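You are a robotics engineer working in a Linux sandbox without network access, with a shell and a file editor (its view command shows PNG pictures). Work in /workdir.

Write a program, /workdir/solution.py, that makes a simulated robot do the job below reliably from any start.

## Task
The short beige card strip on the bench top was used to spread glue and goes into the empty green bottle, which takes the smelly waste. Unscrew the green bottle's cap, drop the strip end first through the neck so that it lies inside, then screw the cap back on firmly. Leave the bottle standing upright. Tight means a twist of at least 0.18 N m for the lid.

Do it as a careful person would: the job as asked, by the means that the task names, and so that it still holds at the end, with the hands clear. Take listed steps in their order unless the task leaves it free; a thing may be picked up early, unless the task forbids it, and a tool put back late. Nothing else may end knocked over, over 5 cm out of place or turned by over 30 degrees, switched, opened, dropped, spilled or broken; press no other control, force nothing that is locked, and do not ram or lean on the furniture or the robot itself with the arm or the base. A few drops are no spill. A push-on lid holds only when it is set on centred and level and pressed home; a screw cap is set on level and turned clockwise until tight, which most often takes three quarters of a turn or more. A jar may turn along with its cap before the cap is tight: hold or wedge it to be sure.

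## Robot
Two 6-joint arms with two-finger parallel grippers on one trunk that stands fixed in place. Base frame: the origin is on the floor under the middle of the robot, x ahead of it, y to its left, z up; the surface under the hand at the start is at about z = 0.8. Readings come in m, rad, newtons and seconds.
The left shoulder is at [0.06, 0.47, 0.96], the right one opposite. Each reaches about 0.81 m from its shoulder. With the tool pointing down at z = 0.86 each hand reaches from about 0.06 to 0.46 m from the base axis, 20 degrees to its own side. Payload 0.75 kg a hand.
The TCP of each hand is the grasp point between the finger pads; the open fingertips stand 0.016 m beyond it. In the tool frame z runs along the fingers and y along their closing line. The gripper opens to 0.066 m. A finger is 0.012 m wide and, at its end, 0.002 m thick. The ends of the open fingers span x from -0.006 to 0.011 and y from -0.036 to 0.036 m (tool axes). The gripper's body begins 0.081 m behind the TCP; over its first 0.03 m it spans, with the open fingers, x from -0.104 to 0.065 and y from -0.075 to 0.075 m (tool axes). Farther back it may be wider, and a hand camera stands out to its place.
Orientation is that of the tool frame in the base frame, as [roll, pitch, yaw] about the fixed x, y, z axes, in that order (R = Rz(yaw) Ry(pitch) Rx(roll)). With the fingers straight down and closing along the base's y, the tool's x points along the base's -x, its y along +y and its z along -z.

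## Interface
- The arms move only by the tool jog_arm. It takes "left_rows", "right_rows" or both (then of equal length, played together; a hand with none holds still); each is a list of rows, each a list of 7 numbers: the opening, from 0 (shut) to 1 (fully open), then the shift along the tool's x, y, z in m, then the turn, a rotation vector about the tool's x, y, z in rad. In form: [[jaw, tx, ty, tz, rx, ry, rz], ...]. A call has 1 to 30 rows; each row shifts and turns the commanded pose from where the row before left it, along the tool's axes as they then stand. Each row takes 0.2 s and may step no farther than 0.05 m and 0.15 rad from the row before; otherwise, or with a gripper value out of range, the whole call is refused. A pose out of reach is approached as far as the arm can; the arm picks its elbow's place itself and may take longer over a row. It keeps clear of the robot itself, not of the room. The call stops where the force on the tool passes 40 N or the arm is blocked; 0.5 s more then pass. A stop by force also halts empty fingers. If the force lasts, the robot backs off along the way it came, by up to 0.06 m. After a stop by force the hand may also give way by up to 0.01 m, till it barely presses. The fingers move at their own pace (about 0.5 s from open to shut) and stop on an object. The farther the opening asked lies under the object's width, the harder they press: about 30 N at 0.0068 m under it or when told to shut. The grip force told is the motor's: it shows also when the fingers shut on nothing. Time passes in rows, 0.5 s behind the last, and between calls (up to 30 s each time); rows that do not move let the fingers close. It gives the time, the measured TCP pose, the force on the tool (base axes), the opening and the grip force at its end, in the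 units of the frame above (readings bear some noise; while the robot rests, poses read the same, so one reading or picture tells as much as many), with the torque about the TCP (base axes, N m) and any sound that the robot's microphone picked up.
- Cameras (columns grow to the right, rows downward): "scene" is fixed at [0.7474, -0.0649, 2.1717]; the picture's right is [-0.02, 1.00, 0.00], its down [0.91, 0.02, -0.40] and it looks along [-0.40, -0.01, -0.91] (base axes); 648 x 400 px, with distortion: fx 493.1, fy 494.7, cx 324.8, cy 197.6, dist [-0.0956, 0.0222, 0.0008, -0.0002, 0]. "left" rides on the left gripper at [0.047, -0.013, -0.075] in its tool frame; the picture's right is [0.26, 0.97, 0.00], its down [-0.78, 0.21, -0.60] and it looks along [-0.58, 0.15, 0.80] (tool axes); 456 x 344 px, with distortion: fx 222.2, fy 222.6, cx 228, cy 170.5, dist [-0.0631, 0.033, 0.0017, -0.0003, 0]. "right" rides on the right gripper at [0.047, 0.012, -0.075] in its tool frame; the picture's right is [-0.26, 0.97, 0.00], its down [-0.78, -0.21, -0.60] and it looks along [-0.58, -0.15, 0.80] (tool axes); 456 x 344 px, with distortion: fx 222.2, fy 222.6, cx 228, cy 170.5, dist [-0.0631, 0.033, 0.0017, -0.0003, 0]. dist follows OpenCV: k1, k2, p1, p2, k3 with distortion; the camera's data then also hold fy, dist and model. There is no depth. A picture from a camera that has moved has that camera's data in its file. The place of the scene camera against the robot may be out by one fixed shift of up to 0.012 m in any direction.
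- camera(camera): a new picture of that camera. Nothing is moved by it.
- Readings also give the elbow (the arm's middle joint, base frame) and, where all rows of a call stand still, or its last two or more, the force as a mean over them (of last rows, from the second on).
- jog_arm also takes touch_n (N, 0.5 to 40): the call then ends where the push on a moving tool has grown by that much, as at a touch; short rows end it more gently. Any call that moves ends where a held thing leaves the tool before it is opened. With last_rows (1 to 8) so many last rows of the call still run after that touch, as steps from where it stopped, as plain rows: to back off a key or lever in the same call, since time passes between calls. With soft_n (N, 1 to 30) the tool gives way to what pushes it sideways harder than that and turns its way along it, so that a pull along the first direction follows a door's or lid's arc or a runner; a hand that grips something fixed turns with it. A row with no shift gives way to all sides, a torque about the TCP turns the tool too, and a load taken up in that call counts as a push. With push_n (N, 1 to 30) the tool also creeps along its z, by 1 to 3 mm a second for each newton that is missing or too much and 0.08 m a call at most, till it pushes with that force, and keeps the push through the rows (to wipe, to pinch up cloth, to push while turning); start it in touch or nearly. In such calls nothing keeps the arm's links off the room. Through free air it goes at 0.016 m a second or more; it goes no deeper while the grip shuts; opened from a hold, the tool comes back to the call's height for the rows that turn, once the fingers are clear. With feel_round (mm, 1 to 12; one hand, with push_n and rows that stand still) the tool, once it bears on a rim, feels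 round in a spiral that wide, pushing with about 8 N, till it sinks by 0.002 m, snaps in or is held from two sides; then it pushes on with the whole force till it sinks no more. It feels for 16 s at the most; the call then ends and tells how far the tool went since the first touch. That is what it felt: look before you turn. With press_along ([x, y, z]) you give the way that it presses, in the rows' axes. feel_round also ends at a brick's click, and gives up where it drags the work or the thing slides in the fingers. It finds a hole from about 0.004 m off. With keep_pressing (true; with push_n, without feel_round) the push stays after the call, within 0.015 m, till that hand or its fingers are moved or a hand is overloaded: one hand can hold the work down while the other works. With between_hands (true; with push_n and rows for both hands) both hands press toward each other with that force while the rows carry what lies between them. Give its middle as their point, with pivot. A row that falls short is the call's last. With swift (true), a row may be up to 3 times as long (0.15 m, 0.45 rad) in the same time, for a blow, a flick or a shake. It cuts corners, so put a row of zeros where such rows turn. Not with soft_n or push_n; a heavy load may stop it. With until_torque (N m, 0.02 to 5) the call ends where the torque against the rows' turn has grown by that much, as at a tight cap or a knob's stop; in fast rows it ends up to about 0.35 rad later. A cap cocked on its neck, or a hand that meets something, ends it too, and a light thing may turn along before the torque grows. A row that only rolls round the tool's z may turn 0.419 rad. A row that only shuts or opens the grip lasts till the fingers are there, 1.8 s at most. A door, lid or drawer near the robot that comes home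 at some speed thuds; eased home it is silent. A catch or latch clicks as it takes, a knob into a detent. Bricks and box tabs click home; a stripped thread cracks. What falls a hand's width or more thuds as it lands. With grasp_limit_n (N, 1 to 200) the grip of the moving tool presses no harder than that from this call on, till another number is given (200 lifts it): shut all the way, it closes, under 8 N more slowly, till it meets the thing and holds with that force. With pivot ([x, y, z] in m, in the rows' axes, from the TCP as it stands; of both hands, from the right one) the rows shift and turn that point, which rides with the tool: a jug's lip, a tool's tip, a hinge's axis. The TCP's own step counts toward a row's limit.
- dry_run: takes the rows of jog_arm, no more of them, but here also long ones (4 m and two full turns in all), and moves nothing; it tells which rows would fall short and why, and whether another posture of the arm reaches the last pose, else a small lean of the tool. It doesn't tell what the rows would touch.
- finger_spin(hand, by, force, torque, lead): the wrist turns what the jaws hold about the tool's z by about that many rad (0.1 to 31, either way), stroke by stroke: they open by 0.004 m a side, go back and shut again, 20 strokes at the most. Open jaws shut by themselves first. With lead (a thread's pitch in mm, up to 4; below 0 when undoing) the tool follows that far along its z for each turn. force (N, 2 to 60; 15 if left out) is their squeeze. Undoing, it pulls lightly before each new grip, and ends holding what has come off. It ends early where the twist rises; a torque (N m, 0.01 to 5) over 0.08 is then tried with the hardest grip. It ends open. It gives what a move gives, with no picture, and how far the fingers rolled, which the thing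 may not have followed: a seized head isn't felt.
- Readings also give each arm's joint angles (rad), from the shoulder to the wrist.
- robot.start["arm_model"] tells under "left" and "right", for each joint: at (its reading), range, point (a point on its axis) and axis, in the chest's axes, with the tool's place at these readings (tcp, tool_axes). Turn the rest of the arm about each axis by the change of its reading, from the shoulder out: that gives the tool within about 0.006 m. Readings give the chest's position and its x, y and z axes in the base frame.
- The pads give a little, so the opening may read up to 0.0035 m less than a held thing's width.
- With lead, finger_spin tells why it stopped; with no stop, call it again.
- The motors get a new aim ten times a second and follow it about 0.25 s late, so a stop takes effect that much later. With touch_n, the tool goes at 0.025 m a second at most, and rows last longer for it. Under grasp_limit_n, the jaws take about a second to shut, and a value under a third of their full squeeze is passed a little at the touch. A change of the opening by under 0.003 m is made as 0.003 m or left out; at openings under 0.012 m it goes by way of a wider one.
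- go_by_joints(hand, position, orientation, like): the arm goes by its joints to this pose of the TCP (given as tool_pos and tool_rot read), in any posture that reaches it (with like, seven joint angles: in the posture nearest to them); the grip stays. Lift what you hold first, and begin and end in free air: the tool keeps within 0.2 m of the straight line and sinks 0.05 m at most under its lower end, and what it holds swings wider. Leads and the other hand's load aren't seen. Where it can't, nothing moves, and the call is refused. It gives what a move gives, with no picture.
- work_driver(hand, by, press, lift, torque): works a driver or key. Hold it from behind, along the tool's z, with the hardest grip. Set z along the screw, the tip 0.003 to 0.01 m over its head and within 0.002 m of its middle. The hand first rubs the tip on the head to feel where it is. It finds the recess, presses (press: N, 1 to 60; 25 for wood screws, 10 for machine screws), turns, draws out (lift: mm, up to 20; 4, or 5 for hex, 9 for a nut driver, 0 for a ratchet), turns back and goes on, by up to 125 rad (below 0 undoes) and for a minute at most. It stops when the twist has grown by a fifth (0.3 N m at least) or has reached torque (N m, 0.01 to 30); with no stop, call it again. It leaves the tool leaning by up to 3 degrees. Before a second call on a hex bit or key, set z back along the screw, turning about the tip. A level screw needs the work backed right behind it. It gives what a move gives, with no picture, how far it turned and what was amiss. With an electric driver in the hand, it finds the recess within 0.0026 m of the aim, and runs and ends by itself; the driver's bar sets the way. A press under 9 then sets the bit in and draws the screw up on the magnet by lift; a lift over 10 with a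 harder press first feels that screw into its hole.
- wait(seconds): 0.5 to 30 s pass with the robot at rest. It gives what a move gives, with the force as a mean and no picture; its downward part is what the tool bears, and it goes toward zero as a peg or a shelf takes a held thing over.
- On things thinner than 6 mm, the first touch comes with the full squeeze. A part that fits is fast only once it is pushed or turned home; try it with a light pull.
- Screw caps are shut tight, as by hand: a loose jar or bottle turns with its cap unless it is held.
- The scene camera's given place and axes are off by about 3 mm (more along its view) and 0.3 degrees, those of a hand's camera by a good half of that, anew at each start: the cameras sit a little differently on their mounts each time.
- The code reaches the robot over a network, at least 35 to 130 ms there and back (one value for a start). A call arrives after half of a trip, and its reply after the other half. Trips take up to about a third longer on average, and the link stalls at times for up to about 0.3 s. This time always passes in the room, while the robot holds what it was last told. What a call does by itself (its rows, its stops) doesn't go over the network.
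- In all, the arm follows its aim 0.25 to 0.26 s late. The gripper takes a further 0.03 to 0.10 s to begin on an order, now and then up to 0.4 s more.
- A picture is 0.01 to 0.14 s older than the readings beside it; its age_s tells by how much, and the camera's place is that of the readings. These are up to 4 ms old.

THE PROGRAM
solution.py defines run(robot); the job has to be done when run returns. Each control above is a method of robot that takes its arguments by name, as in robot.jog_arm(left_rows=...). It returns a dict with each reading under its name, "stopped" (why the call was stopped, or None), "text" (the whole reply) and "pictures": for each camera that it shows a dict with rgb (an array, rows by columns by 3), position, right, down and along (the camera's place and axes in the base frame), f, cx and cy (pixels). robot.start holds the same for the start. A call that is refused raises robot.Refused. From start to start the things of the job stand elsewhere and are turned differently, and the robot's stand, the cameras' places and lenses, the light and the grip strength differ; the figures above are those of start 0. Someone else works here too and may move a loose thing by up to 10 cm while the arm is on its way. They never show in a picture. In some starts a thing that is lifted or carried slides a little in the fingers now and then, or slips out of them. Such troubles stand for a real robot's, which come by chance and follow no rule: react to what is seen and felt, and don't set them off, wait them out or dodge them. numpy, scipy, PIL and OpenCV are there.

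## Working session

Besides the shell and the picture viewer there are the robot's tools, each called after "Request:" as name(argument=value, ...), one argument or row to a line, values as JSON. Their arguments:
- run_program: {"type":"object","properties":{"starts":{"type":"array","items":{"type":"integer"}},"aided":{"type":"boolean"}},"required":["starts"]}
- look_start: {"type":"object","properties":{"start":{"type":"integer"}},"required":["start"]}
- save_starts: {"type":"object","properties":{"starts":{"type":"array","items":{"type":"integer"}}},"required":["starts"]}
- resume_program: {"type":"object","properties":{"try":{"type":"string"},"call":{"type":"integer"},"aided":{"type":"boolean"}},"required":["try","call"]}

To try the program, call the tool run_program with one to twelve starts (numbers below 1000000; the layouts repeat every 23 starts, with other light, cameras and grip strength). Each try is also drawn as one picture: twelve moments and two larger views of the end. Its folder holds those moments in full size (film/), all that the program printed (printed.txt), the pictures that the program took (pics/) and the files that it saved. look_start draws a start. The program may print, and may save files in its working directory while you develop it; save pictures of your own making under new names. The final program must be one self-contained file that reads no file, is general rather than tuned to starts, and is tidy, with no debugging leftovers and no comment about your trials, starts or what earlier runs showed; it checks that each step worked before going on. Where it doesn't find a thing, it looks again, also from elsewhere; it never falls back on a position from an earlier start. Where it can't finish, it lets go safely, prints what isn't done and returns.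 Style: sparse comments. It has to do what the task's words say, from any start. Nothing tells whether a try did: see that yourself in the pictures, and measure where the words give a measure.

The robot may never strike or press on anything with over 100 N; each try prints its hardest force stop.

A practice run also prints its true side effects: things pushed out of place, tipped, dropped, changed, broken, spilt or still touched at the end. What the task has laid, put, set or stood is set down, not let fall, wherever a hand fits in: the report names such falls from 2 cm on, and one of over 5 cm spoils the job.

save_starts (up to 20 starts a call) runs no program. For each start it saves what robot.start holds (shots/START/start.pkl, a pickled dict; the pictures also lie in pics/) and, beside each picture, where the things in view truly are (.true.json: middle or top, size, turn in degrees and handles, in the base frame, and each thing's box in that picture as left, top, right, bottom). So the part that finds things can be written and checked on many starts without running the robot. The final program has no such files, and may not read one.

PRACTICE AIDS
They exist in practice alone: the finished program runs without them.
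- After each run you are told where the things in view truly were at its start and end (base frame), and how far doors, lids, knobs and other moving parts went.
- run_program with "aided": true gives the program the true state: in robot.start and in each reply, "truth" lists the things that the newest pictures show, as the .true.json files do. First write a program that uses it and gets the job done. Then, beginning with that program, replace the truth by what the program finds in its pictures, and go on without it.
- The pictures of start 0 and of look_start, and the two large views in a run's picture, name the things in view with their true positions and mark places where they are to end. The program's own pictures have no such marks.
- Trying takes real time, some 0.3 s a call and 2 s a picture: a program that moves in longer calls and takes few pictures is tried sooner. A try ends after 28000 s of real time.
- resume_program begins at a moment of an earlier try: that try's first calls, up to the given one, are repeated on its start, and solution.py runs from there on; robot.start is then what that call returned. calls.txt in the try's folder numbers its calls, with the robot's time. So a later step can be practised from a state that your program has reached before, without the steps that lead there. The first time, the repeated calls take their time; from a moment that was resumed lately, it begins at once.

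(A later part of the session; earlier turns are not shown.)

Request:
run_program(
  starts=[939992,940015,940035,940077,940091,940115,940139,940163,940187,940211,940235,940260],
)

```text
start 939992: the program ran to its end; ended at 525 s after 270 calls; force stops 0; side effects: none; picture: runs/085_start939992/film.png
truly, at the start (base frame, m): thinner bottle middle [0.388, 0.281, 0.901], turned -70.0 degrees; card strip middle [0.359, 0.108, 0.801], turned 101.0 degrees; lid middle [0.388, 0.281, 0.998], turned -70.0 degrees; lasting margin middle [0.571, -0.348, 0.9], its own corners [[0.64, -0.32, 0.887], [0.522, -0.319, 0.914], [0.522, -0.372, 0.914], [0.64, -0.387, 0.887]], 44% lying open; bench stove knob middle [0.55, 0.358, 0.858], turned to 0.0 degrees (shut 0.0, open 150.0)
truly, at the end (base frame, m): thinner bottle middle [0.389, 0.282, 0.901], turned -70.0 degrees; lid middle [0.389, 0.282, 0.999], turned -54.0 degrees; lasting margin middle [0.571, -0.348, 0.9], its own corners [[0.64, -0.32, 0.887], [0.522, -0.319, 0.914], [0.522, -0.372, 0.914], [0.64, -0.387, 0.887]], 44% lying open; bench stove knob middle [0.55, 0.358, 0.858], turned to 0.0 degrees (shut 0.0, open 150.0); lasting margin middle [0.571, -0.202, 0.901], its own corners [[0.64, -0.163, 0.887], [0.522, -0.178, 0.915], [0.522, -0.231, 0.916], [0.64, -0.23, 0.887]], 49% lying open
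truly, parts that move: bench stove knob turns from 0 (shut) to 150 (open) degrees: 0 at the start, 0 to 0 on the way, 0 at the end; pincer handle turns from 0 (shut) to 42 (open) degrees: 10 at the start, 10 to 10 on the way, 10 at the end
Setback in drop_strip: the strip is not where it was
The cap bears 0.37 N m after 242 degrees.
Done: the strip is in the bottle and the cap is on tight.

start 940015: the program ran to its end; ended at 465 s after 240 calls; force stops 0; side effects: none; picture: runs/085_start940015/film.png
truly, at the start (base frame, m): thinner bottle middle [0.388, 0.281, 0.901], turned -70.0 degrees; card strip middle [0.359, 0.108, 0.801], turned 101.0 degrees; lid middle [0.388, 0.281, 0.998], turned -70.0 degrees; lasting margin middle [0.571, -0.348, 0.9], its own corners [[0.64, -0.32, 0.887], [0.522, -0.319, 0.914], [0.522, -0.372, 0.914], [0.64, -0.387, 0.887]], 44% lying open; bench stove knob middle [0.55, 0.358, 0.858], turned to 0.0 degrees (shut 0.0, open 150.0)
truly, at the end (base frame, m): thinner bottle middle [0.387, 0.283, 0.901], turned -70.0 degrees; lid middle [0.387, 0.283, 0.999], turned -74.0 degrees; lasting margin middle [0.571, -0.348, 0.9], its own corners [[0.64, -0.32, 0.887], [0.522, -0.319, 0.914], [0.522, -0.372, 0.914], [0.64, -0.387, 0.887]], 44% lying open; bench stove knob middle [0.55, 0.358, 0.858], turned to 0.0 degrees (shut 0.0, open 150.0)
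truly, parts that move: bench stove knob turns from 0 (shut) to 150 (open) degrees: 0 at the start, 0 to 0 on the way, 0 at the end
The cap bears 0.38 N m after 241 degrees.
Done: the strip is in the bottle and the cap is on tight.

start 940035: the program ran to its end; ended at 426 s after 218 calls; force stops 0; side effects: none; picture: runs/085_start940035/film.png
truly, at the start (base frame, m): thinner bottle middle [0.389, 0.198, 0.901], turned -46.0 degrees; card strip middle [0.425, 0.103, 0.801], turned 63.0 degrees; lid middle [0.389, 0.198, 0.998], turned -46.0 degrees; lasting margin middle [0.571, -0.298, 0.9], its own corners [[0.64, -0.27, 0.887], [0.522, -0.269, 0.914], [0.522, -0.322, 0.914], [0.64, -0.337, 0.887]], 44% lying open; bench stove knob middle [0.55, 0.408, 0.858], turned to 0.0 degrees (shut 0.0, open 150.0)
truly, at the end (base frame, m): thinner bottle middle [0.391, 0.193, 0.901], turned -46.0 degrees; lid middle [0.391, 0.193, 0.999], turned -28.0 degrees; bench stove knob middle [0.55, 0.408, 0.858], turned to 0.0 degrees (shut 0.0, open 150.0); lasting margin middle [0.571, -0.298, 0.9], its own corners [[0.64, -0.27, 0.887], [0.522, -0.269, 0.914], [0.522, -0.322, 0.914], [0.64, -0.337, 0.887]], 44% lying open
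truly, parts that move: bench stove knob turns from 0 (shut) to 150 (open) degrees: 0 at the start, 0 to 0 on the way, 0 at the end; pincer handle turns from 0 (shut) to 42 (open) degrees: 10 at the start, 10 to 10 on the way, 10 at the end
The cap bears 0.37 N m after 243 degrees.
Done: the strip is in the bottle and the cap is on tight.

start 940077: the program ran to its end; ended at 633 s after 324 calls; force stops 0; side effects: none; picture: runs/085_start940077/film.png
truly, at the start (base frame, m): thinner bottle middle [0.453, 0.206, 0.901], turned 93.0 degrees; card strip middle [0.459, 0.11, 0.801], turned 124.0 degrees; lid middle [0.453, 0.206, 0.998], turned 93.0 degrees; lasting margin middle [0.571, -0.298, 0.9], its own corners [[0.64, -0.27, 0.887], [0.522, -0.269, 0.914], [0.522, -0.322, 0.914], [0.64, -0.337, 0.887]], 44% lying open; bench stove knob middle [0.55, 0.408, 0.858], turned to 0.0 degrees (shut 0.0, open 150.0)
truly, at the end (base frame, m): thinner bottle middle [0.456, 0.205, 0.901], turned 91.0 degrees; lid middle [0.456, 0.205, 0.998], turned 100.0 degrees; bench stove knob middle [0.55, 0.408, 0.858], turned to 0.0 degrees (shut 0.0, open 150.0); lasting margin middle [0.571, -0.298, 0.9], its own corners [[0.64, -0.27, 0.887], [0.522, -0.269, 0.914], [0.522, -0.322, 0.914], [0.64, -0.337, 0.887]], 44% lying open
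truly, parts that move: bench stove knob turns from 0 (shut) to 150 (open) degrees: 0 at the start, 0 to 0 on the way, 0 at the end; pincer handle turns from 0 (shut) to 42 (open) degrees: 10 at the start, 10 to 10 on the way, 10 at the end
Setback in drop_strip: the strip is not where it was
Setback in drop_strip: the strip lay askew in the fingers and was drawn nearer
The cap bears 0.38 N m after 238 degrees.
Done: the strip is in the bottle and the cap is on tight.

start 940091: the program ran to its end; ended at 474 s after 236 calls; force stops 0; side effects: none; picture: runs/085_start940091/film.png
truly, at the start (base frame, m): thinner bottle middle [0.416, 0.278, 0.901], turned -65.0 degrees; card strip middle [0.345, -0.037, 0.801], turned 88.0 degrees; lid middle [0.416, 0.278, 0.998], turned -65.0 degrees; lasting margin middle [0.571, -0.348, 0.9], its own corners [[0.64, -0.32, 0.887], [0.522, -0.319, 0.914], [0.522, -0.372, 0.914], [0.64, -0.387, 0.887]], 44% lying open; bench stove knob middle [0.55, 0.358, 0.858], turned to 0.0 degrees (shut 0.0, open 150.0)
truly, at the end (base frame, m): thinner bottle middle [0.415, 0.279, 0.901], turned -68.0 degrees; lid middle [0.415, 0.279, 0.999], turned -51.0 degrees; lasting margin middle [0.571, -0.348, 0.9], its own corners [[0.64, -0.32, 0.887], [0.522, -0.319, 0.914], [0.522, -0.372, 0.914], [0.64, -0.387, 0.887]], 44% lying open; bench stove knob middle [0.55, 0.358, 0.858], turned to 0.0 degrees (shut 0.0, open 150.0)
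truly, parts that move: bench stove knob turns from 0 (shut) to 150 (open) degrees: 0 at the start, 0 to 0 on the way, 0 at the end
Setback in drop_strip: the strip is not where it was
The cap bears 0.31 N m after 241 degrees.
Done: the strip is in the bottle and the cap is on tight.

start 940115: the program ran to its end; ended at 470 s after 220 calls; force stops 0; side effects: none; picture: runs/085_start940115/film.png
truly, at the start (base frame, m): thinner bottle middle [0.464, 0.296, 0.901], turned 153.0 degrees; card strip middle [0.472, -0.073, 0.801], turned -43.0 degrees; lid middle [0.464, 0.296, 0.998], turned 153.0 degrees; lasting margin middle [0.571, -0.298, 0.9], its own corners [[0.64, -0.27, 0.887], [0.522, -0.269, 0.914], [0.522, -0.322, 0.914], [0.64, -0.337, 0.887]], 44% lying open; bench stove knob middle [0.55, 0.408, 0.858], turned to 0.0 degrees (shut 0.0, open 150.0)
truly, at the end (base frame, m): thinner bottle middle [0.465, 0.298, 0.901], turned 152.0 degrees; lid middle [0.465, 0.298, 0.999], turned 133.0 degrees; bench stove knob middle [0.55, 0.408, 0.858], turned to 0.0 degrees (shut 0.0, open 150.0); lasting margin middle [0.571, -0.298, 0.9], its own corners [[0.64, -0.27, 0.887], [0.522, -0.269, 0.914], [0.522, -0.322, 0.914], [0.64, -0.337, 0.887]], 44% lying open
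truly, parts that move: bench stove knob turns from 0 (shut) to 150 (open) degrees: 0 at the start, 0 to 0 on the way, 0 at the end; pincer handle turns from 0 (shut) to 42 (open) degrees: 10 at the start, 10 to 10 on the way, 10 at the end
The cap bears 0.35 N m after 264 degrees.
Done: the strip is in the bottle and the cap is on tight.

start 940139: the program ran to its end; ended at 528 s after 278 calls; force stops 0; side effects: none; picture: runs/085_start940139/film.png
truly, at the start (base frame, m): thinner bottle middle [0.464, 0.057, 0.901], turned 140.0 degrees; card strip middle [0.453, -0.122, 0.801], turned -49.0 degrees; lid middle [0.464, 0.057, 0.998], turned 140.0 degrees; lasting margin middle [0.571, -0.202, 0.901], its own corners [[0.64, -0.163, 0.887], [0.522, -0.178, 0.915], [0.522, -0.231, 0.916], [0.64, -0.231, 0.887]], 49% lying open; bench stove knob middle [0.55, 0.358, 0.858], turned to 0.0 degrees (shut 0.0, open 150.0)
truly, at the end (base frame, m): thinner bottle middle [0.465, 0.061, 0.901], turned 143.0 degrees; lasting margin middle [0.571, -0.348, 0.9], its own corners [[0.64, -0.32, 0.887], [0.522, -0.319, 0.914], [0.522, -0.372, 0.914], [0.64, -0.388, 0.887]], 44% lying open; bench stove knob middle [0.55, 0.358, 0.858], turned to 0.0 degrees (shut 0.0, open 150.0); lasting margin middle [0.571, -0.202, 0.901], its own corners [[0.64, -0.163, 0.887], [0.522, -0.178, 0.915], [0.522, -0.231, 0.916], [0.64, -0.231, 0.887]], 49% lying open
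truly, parts that move: bench stove knob turns from 0 (shut) to 150 (open) degrees: 0 at the start, 0 to 0 on the way, 0 at the end; pincer handle turns from 0 (shut) to 42 (open) degrees: 10 at the start, 10 to 10 on the way, 10 at the end
Setback in unscrew: the bottle slid in the fingers
The cap bears 0.40 N m after 243 degrees.
Setback in put_back: the bottle slid in the fingers
Done: the strip is in the bottle and the cap is on tight.

start 940163: the program ran to its end; ended at 391 s after 196 calls; force stops 0; side effects: none; picture: runs/085_start940163/film.png
truly, at the start (base frame, m): thinner bottle middle [0.348, 0.21, 0.901], turned 55.0 degrees; card strip middle [0.461, -0.115, 0.801], turned -105.0 degrees; lid middle [0.348, 0.21, 0.998], turned 55.0 degrees; lasting margin middle [0.571, -0.348, 0.9], its own corners [[0.64, -0.32, 0.887], [0.522, -0.319, 0.914], [0.522, -0.372, 0.914], [0.64, -0.387, 0.887]], 44% lying open; bench stove knob middle [0.55, 0.358, 0.858], turned to 0.0 degrees (shut 0.0, open 150.0)
truly, at the end (base frame, m): thinner bottle middle [0.348, 0.21, 0.901], turned 55.0 degrees; lid middle [0.348, 0.21, 0.999], turned 61.0 degrees; lasting margin middle [0.571, -0.348, 0.9], its own corners [[0.64, -0.32, 0.887], [0.522, -0.319, 0.914], [0.522, -0.372, 0.914], [0.64, -0.387, 0.887]], 44% lying open; bench stove knob middle [0.55, 0.358, 0.858], turned to 0.0 degrees (shut 0.0, open 150.0); lasting margin middle [0.571, -0.202, 0.901], its own corners [[0.64, -0.163, 0.887], [0.522, -0.178, 0.915], [0.522, -0.231, 0.916], [0.64, -0.23, 0.887]], 49% lying open
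truly, parts that move: bench stove knob turns from 0 (shut) to 150 (open) degrees: 0 at the start, 0 to 0 on the way, 0 at the end; pincer handle turns from 0 (shut) to 42 (open) degrees: 10 at the start, 10 to 10 on the way, 10 at the end
The cap bears 0.32 N m after 241 degrees.
Done: the strip is in the bottle and the cap is on tight.

start 940187: the program ran to its end; ended at 513 s after 234 calls; force stops 0; side effects: none; picture: runs/085_start940187/film.png
truly, at the start (base frame, m): thinner bottle middle [0.441, 0.25, 0.901], turned -148.0 degrees; card strip middle [0.366, -0.08, 0.801], turned -92.0 degrees; lid middle [0.441, 0.25, 0.998], turned -148.0 degrees; lasting margin middle [0.571, -0.348, 0.9], its own corners [[0.64, -0.32, 0.887], [0.522, -0.319, 0.914], [0.522, -0.372, 0.914], [0.64, -0.387, 0.887]], 44% lying open; bench stove knob middle [0.55, 0.358, 0.858], turned to 0.0 degrees (shut 0.0, open 150.0)
truly, at the end (base frame, m): thinner bottle middle [0.442, 0.252, 0.901], turned -148.0 degrees; lid middle [0.442, 0.252, 0.999], turned -141.0 degrees; lasting margin middle [0.571, -0.348, 0.9], its own corners [[0.64, -0.32, 0.887], [0.522, -0.319, 0.914], [0.522, -0.372, 0.914], [0.64, -0.387, 0.887]], 44% lying open; bench stove knob middle [0.55, 0.358, 0.858], turned to 0.0 degrees (shut 0.0, open 150.0)
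truly, parts that move: bench stove knob turns from 0 (shut) to 150 (open) degrees: 0 at the start, 0 to 0 on the way, 0 at the end; pincer handle turns from 0 (shut) to 42 (open) degrees: 10 at the start, 10 to 10 on the way, 10 at the end
Setback in drop_strip: the strip is not seen in the bottle
The strip is out of sight, but it was let go in the neck and heard to land.
The cap bears 0.39 N m after 240 degrees.
Done: the strip is in the bottle and the cap is on tight.

start 940211: the program ran to its end; ended at 550 s after 268 calls; force stops 0; side effects: none; picture: runs/085_start940211/film.png
truly, at the start (base frame, m): thinner bottle middle [0.402, 0.26, 0.901], turned -12.0 degrees; card strip middle [0.436, 0.084, 0.801], turned 111.0 degrees; lid middle [0.402, 0.26, 0.998], turned -12.0 degrees; lasting margin middle [0.571, -0.348, 0.9], its own corners [[0.64, -0.32, 0.887], [0.522, -0.319, 0.914], [0.522, -0.372, 0.914], [0.64, -0.387, 0.887]], 44% lying open; bench stove knob middle [0.55, 0.358, 0.858], turned to 0.0 degrees (shut 0.0, open 150.0)
truly, at the end (base frame, m): thinner bottle middle [0.401, 0.26, 0.901], turned -10.0 degrees; lid middle [0.401, 0.26, 0.999], turned -4.0 degrees; lasting margin middle [0.571, -0.348, 0.9], its own corners [[0.64, -0.32, 0.887], [0.522, -0.319, 0.914], [0.522, -0.372, 0.914], [0.64, -0.387, 0.887]], 44% lying open; bench stove knob middle [0.55, 0.358, 0.858], turned to 0.0 degrees (shut 0.0, open 150.0); lasting margin middle [0.571, -0.202, 0.901], its own corners [[0.64, -0.163, 0.887], [0.522, -0.178, 0.915], [0.522, -0.231, 0.916], [0.64, -0.23, 0.887]], 49% lying open
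truly, parts that move: bench stove knob turns from 0 (shut) to 150 (open) degrees: 0 at the start, 0 to 0 on the way, 0 at the end; pincer handle turns from 0 (shut) to 42 (open) degrees: 10 at the start, 10 to 10 on the way, 10 at the end
Setback in drop_strip: the strip lay askew in the fingers and was drawn nearer
Setback in drop_strip: the strip is not seen in the bottle
The strip is out of sight, but it was let go in the neck and heard to land.
The cap bears 0.42 N m after 240 degrees.
Done: the strip is in the bottle and the cap is on tight.

start 940235: the program ran to its end; ended at 457 s after 229 calls; force stops 0; side effects: none; picture: runs/085_start940235/film.png
truly, at the start (base frame, m): thinner bottle middle [0.39, 0.116, 0.901], turned -130.0 degrees; card strip middle [0.492, -0.026, 0.801], turned -97.0 degrees; lid middle [0.39, 0.116, 0.998], turned -130.0 degrees; lasting margin middle [0.571, -0.348, 0.9], its own corners [[0.64, -0.32, 0.887], [0.522, -0.319, 0.914], [0.522, -0.372, 0.914], [0.64, -0.387, 0.887]], 44% lying open; bench stove knob middle [0.55, 0.358, 0.858], turned to 0.0 degrees (shut 0.0, open 150.0)
truly, at the end (base frame, m): thinner bottle middle [0.394, 0.116, 0.901], turned -132.0 degrees; lid middle [0.394, 0.116, 0.999], turned -129.0 degrees; lasting margin middle [0.571, -0.348, 0.9], its own corners [[0.64, -0.32, 0.887], [0.522, -0.319, 0.914], [0.522, -0.372, 0.914], [0.64, -0.387, 0.887]], 44% lying open; bench stove knob middle [0.55, 0.358, 0.858], turned to 0.0 degrees (shut 0.0, open 150.0); lasting margin middle [0.571, -0.202, 0.901], its own corners [[0.64, -0.163, 0.887], [0.522, -0.178, 0.915], [0.522, -0.231, 0.916], [0.64, -0.23, 0.887]], 49% lying open
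truly, parts that move: bench stove knob turns from 0 (shut) to 150 (open) degrees: 0 at the start, 0 to 0 on the way, 0 at the end; pincer handle turns from 0 (shut) to 42 (open) degrees: 10 at the start, 10 to 10 on the way, 10 at the end
Setback in drop_strip: the strip lay askew in the fingers and was drawn nearer
Setback in drop_strip: the strip lay askew in the fingers and was drawn nearer
The cap bears 0.31 N m after 239 degrees.
Done: the strip is in the bottle and the cap is on tight.

start 940260: the program ran to its end; ended at 553 s after 275 calls; force stops 0; side effects: none; picture: runs/085_start940260/film.png
truly, at the start (base frame, m): thinner bottle middle [0.471, 0.146, 0.901], turned -148.0 degrees; card strip middle [0.502, -0.016, 0.801], turned -27.0 degrees; lid middle [0.471, 0.146, 0.998], turned -148.0 degrees; lasting margin middle [0.571, -0.348, 0.9], its own corners [[0.64, -0.32, 0.887], [0.522, -0.319, 0.914], [0.522, -0.372, 0.914], [0.64, -0.387, 0.887]], 44% lying open; bench stove knob middle [0.55, 0.358, 0.858], turned to 0.0 degrees (shut 0.0, open 150.0)
truly, at the end (base frame, m): thinner bottle middle [0.473, 0.151, 0.901], turned -149.0 degrees; lasting margin middle [0.571, -0.348, 0.9], its own corners [[0.64, -0.32, 0.887], [0.522, -0.319, 0.914], [0.522, -0.372, 0.914], [0.64, -0.387, 0.887]], 44% lying open; lid middle [0.473, 0.151, 0.999], turned -135.0 degrees; bench stove knob middle [0.55, 0.358, 0.858], turned to 0.0 degrees (shut 0.0, open 150.0); lasting margin middle [0.571, -0.202, 0.901], its own corners [[0.64, -0.163, 0.887], [0.522, -0.178, 0.915], [0.522, -0.231, 0.916], [0.64, -0.23, 0.887]], 49% lying open
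truly, parts that move: bench stove knob turns from 0 (shut) to 150 (open) degrees: 0 at the start, 0 to 0 on the way, 0 at the end; pincer handle turns from 0 (shut) to 42 (open) degrees: 10 at the start, 10 to 10 on the way, 10 at the end
Setback in drop_strip: the strip slipped out of the fingers
Setback in drop_strip: the strip lay askew in the fingers and was drawn nearer
The cap bears 0.32 N m after 239 degrees.
Setback in put_back: the bottle slid in the fingers
Done: the strip is in the bottle and the cap is on tight.
```

```bash
cd /workdir && python3 /tmp/t43.py 085; cmp solution.py /tmp/solution_085.py && echo same; python3 - <<EOF
import cv2
a=cv2.imread('/workdir/runs/085_start940139/film.png'); cv2.imwrite('/tmp/m2.png',a[400:1000])
EOF
grep -n "#" solution.py | cut -c1-150; python3 -m pyflakes solution.py 2>&1 | head -5; grep -n "open(\|truth\|note(\|pickle" solution.py
```

```text
same
234:# Shapes in metres. The profiles of round things are rows of height and radius.
472:LEFTMOST = 0.58  # A wall stands beyond the bench's left end.
474:# A held thing. Its seats are frames in the hand's from which its outline is fitted; the first is the intended one.
783:TORQUE = 0.3  # The 0.18 N m that make the cap tight, and room for the wrist's friction.
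839:    # Moving about
910:            hand.nudge(0.004 * UP)  # The fingertips are on the bench.
926:    # Finding things
1016:    # Planning
1083:    # The bottle
1186:    # The cap
1287:    # The strip
1403:    # The steps of the job
python3.13: No module named pyflakes
```

View /tmp/m.png

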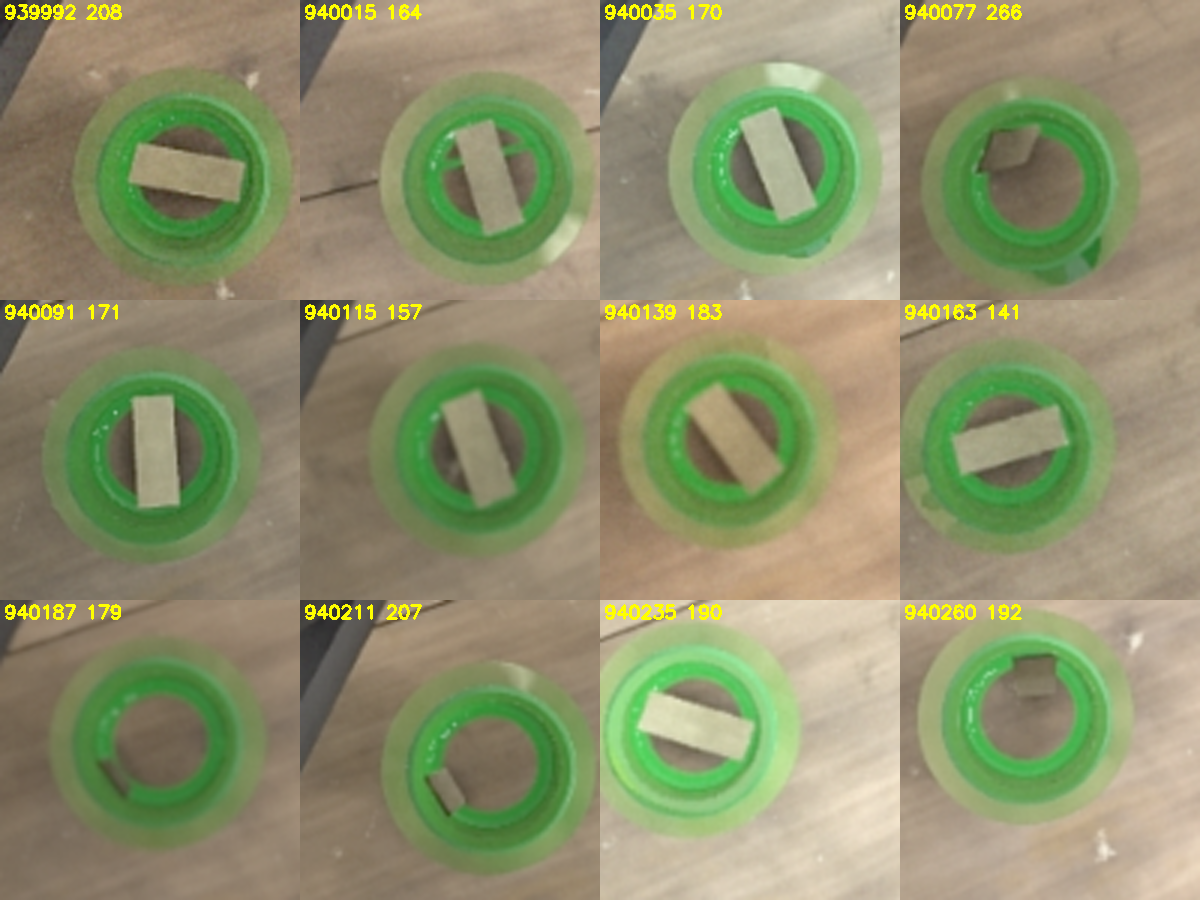

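View /tmp/m2.png

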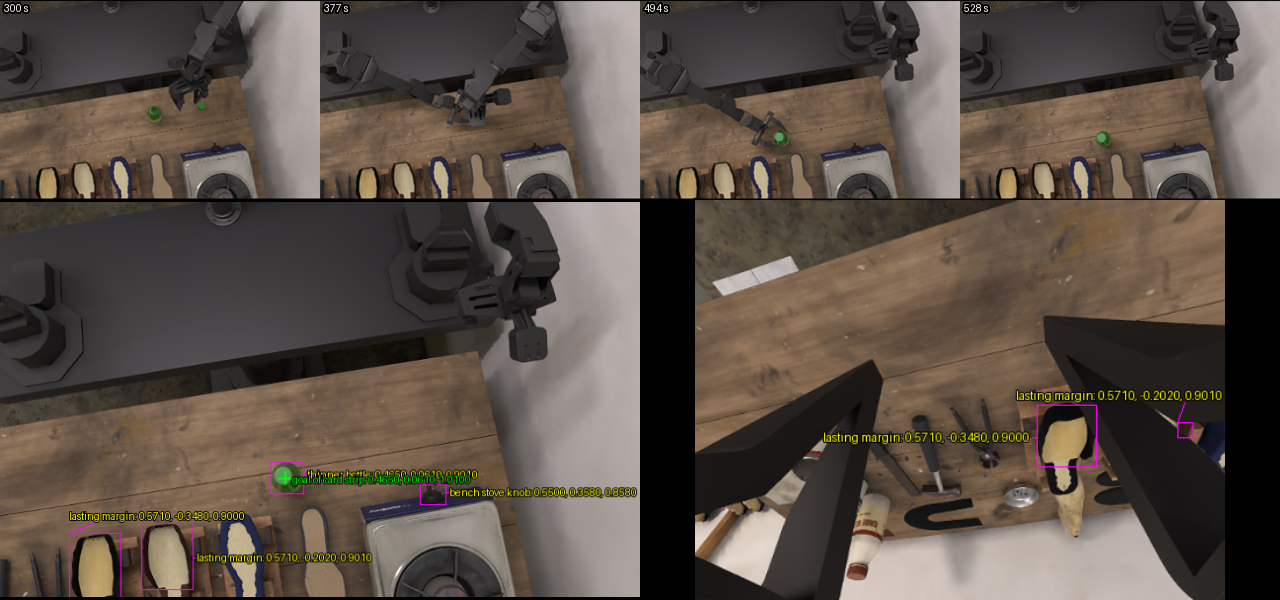

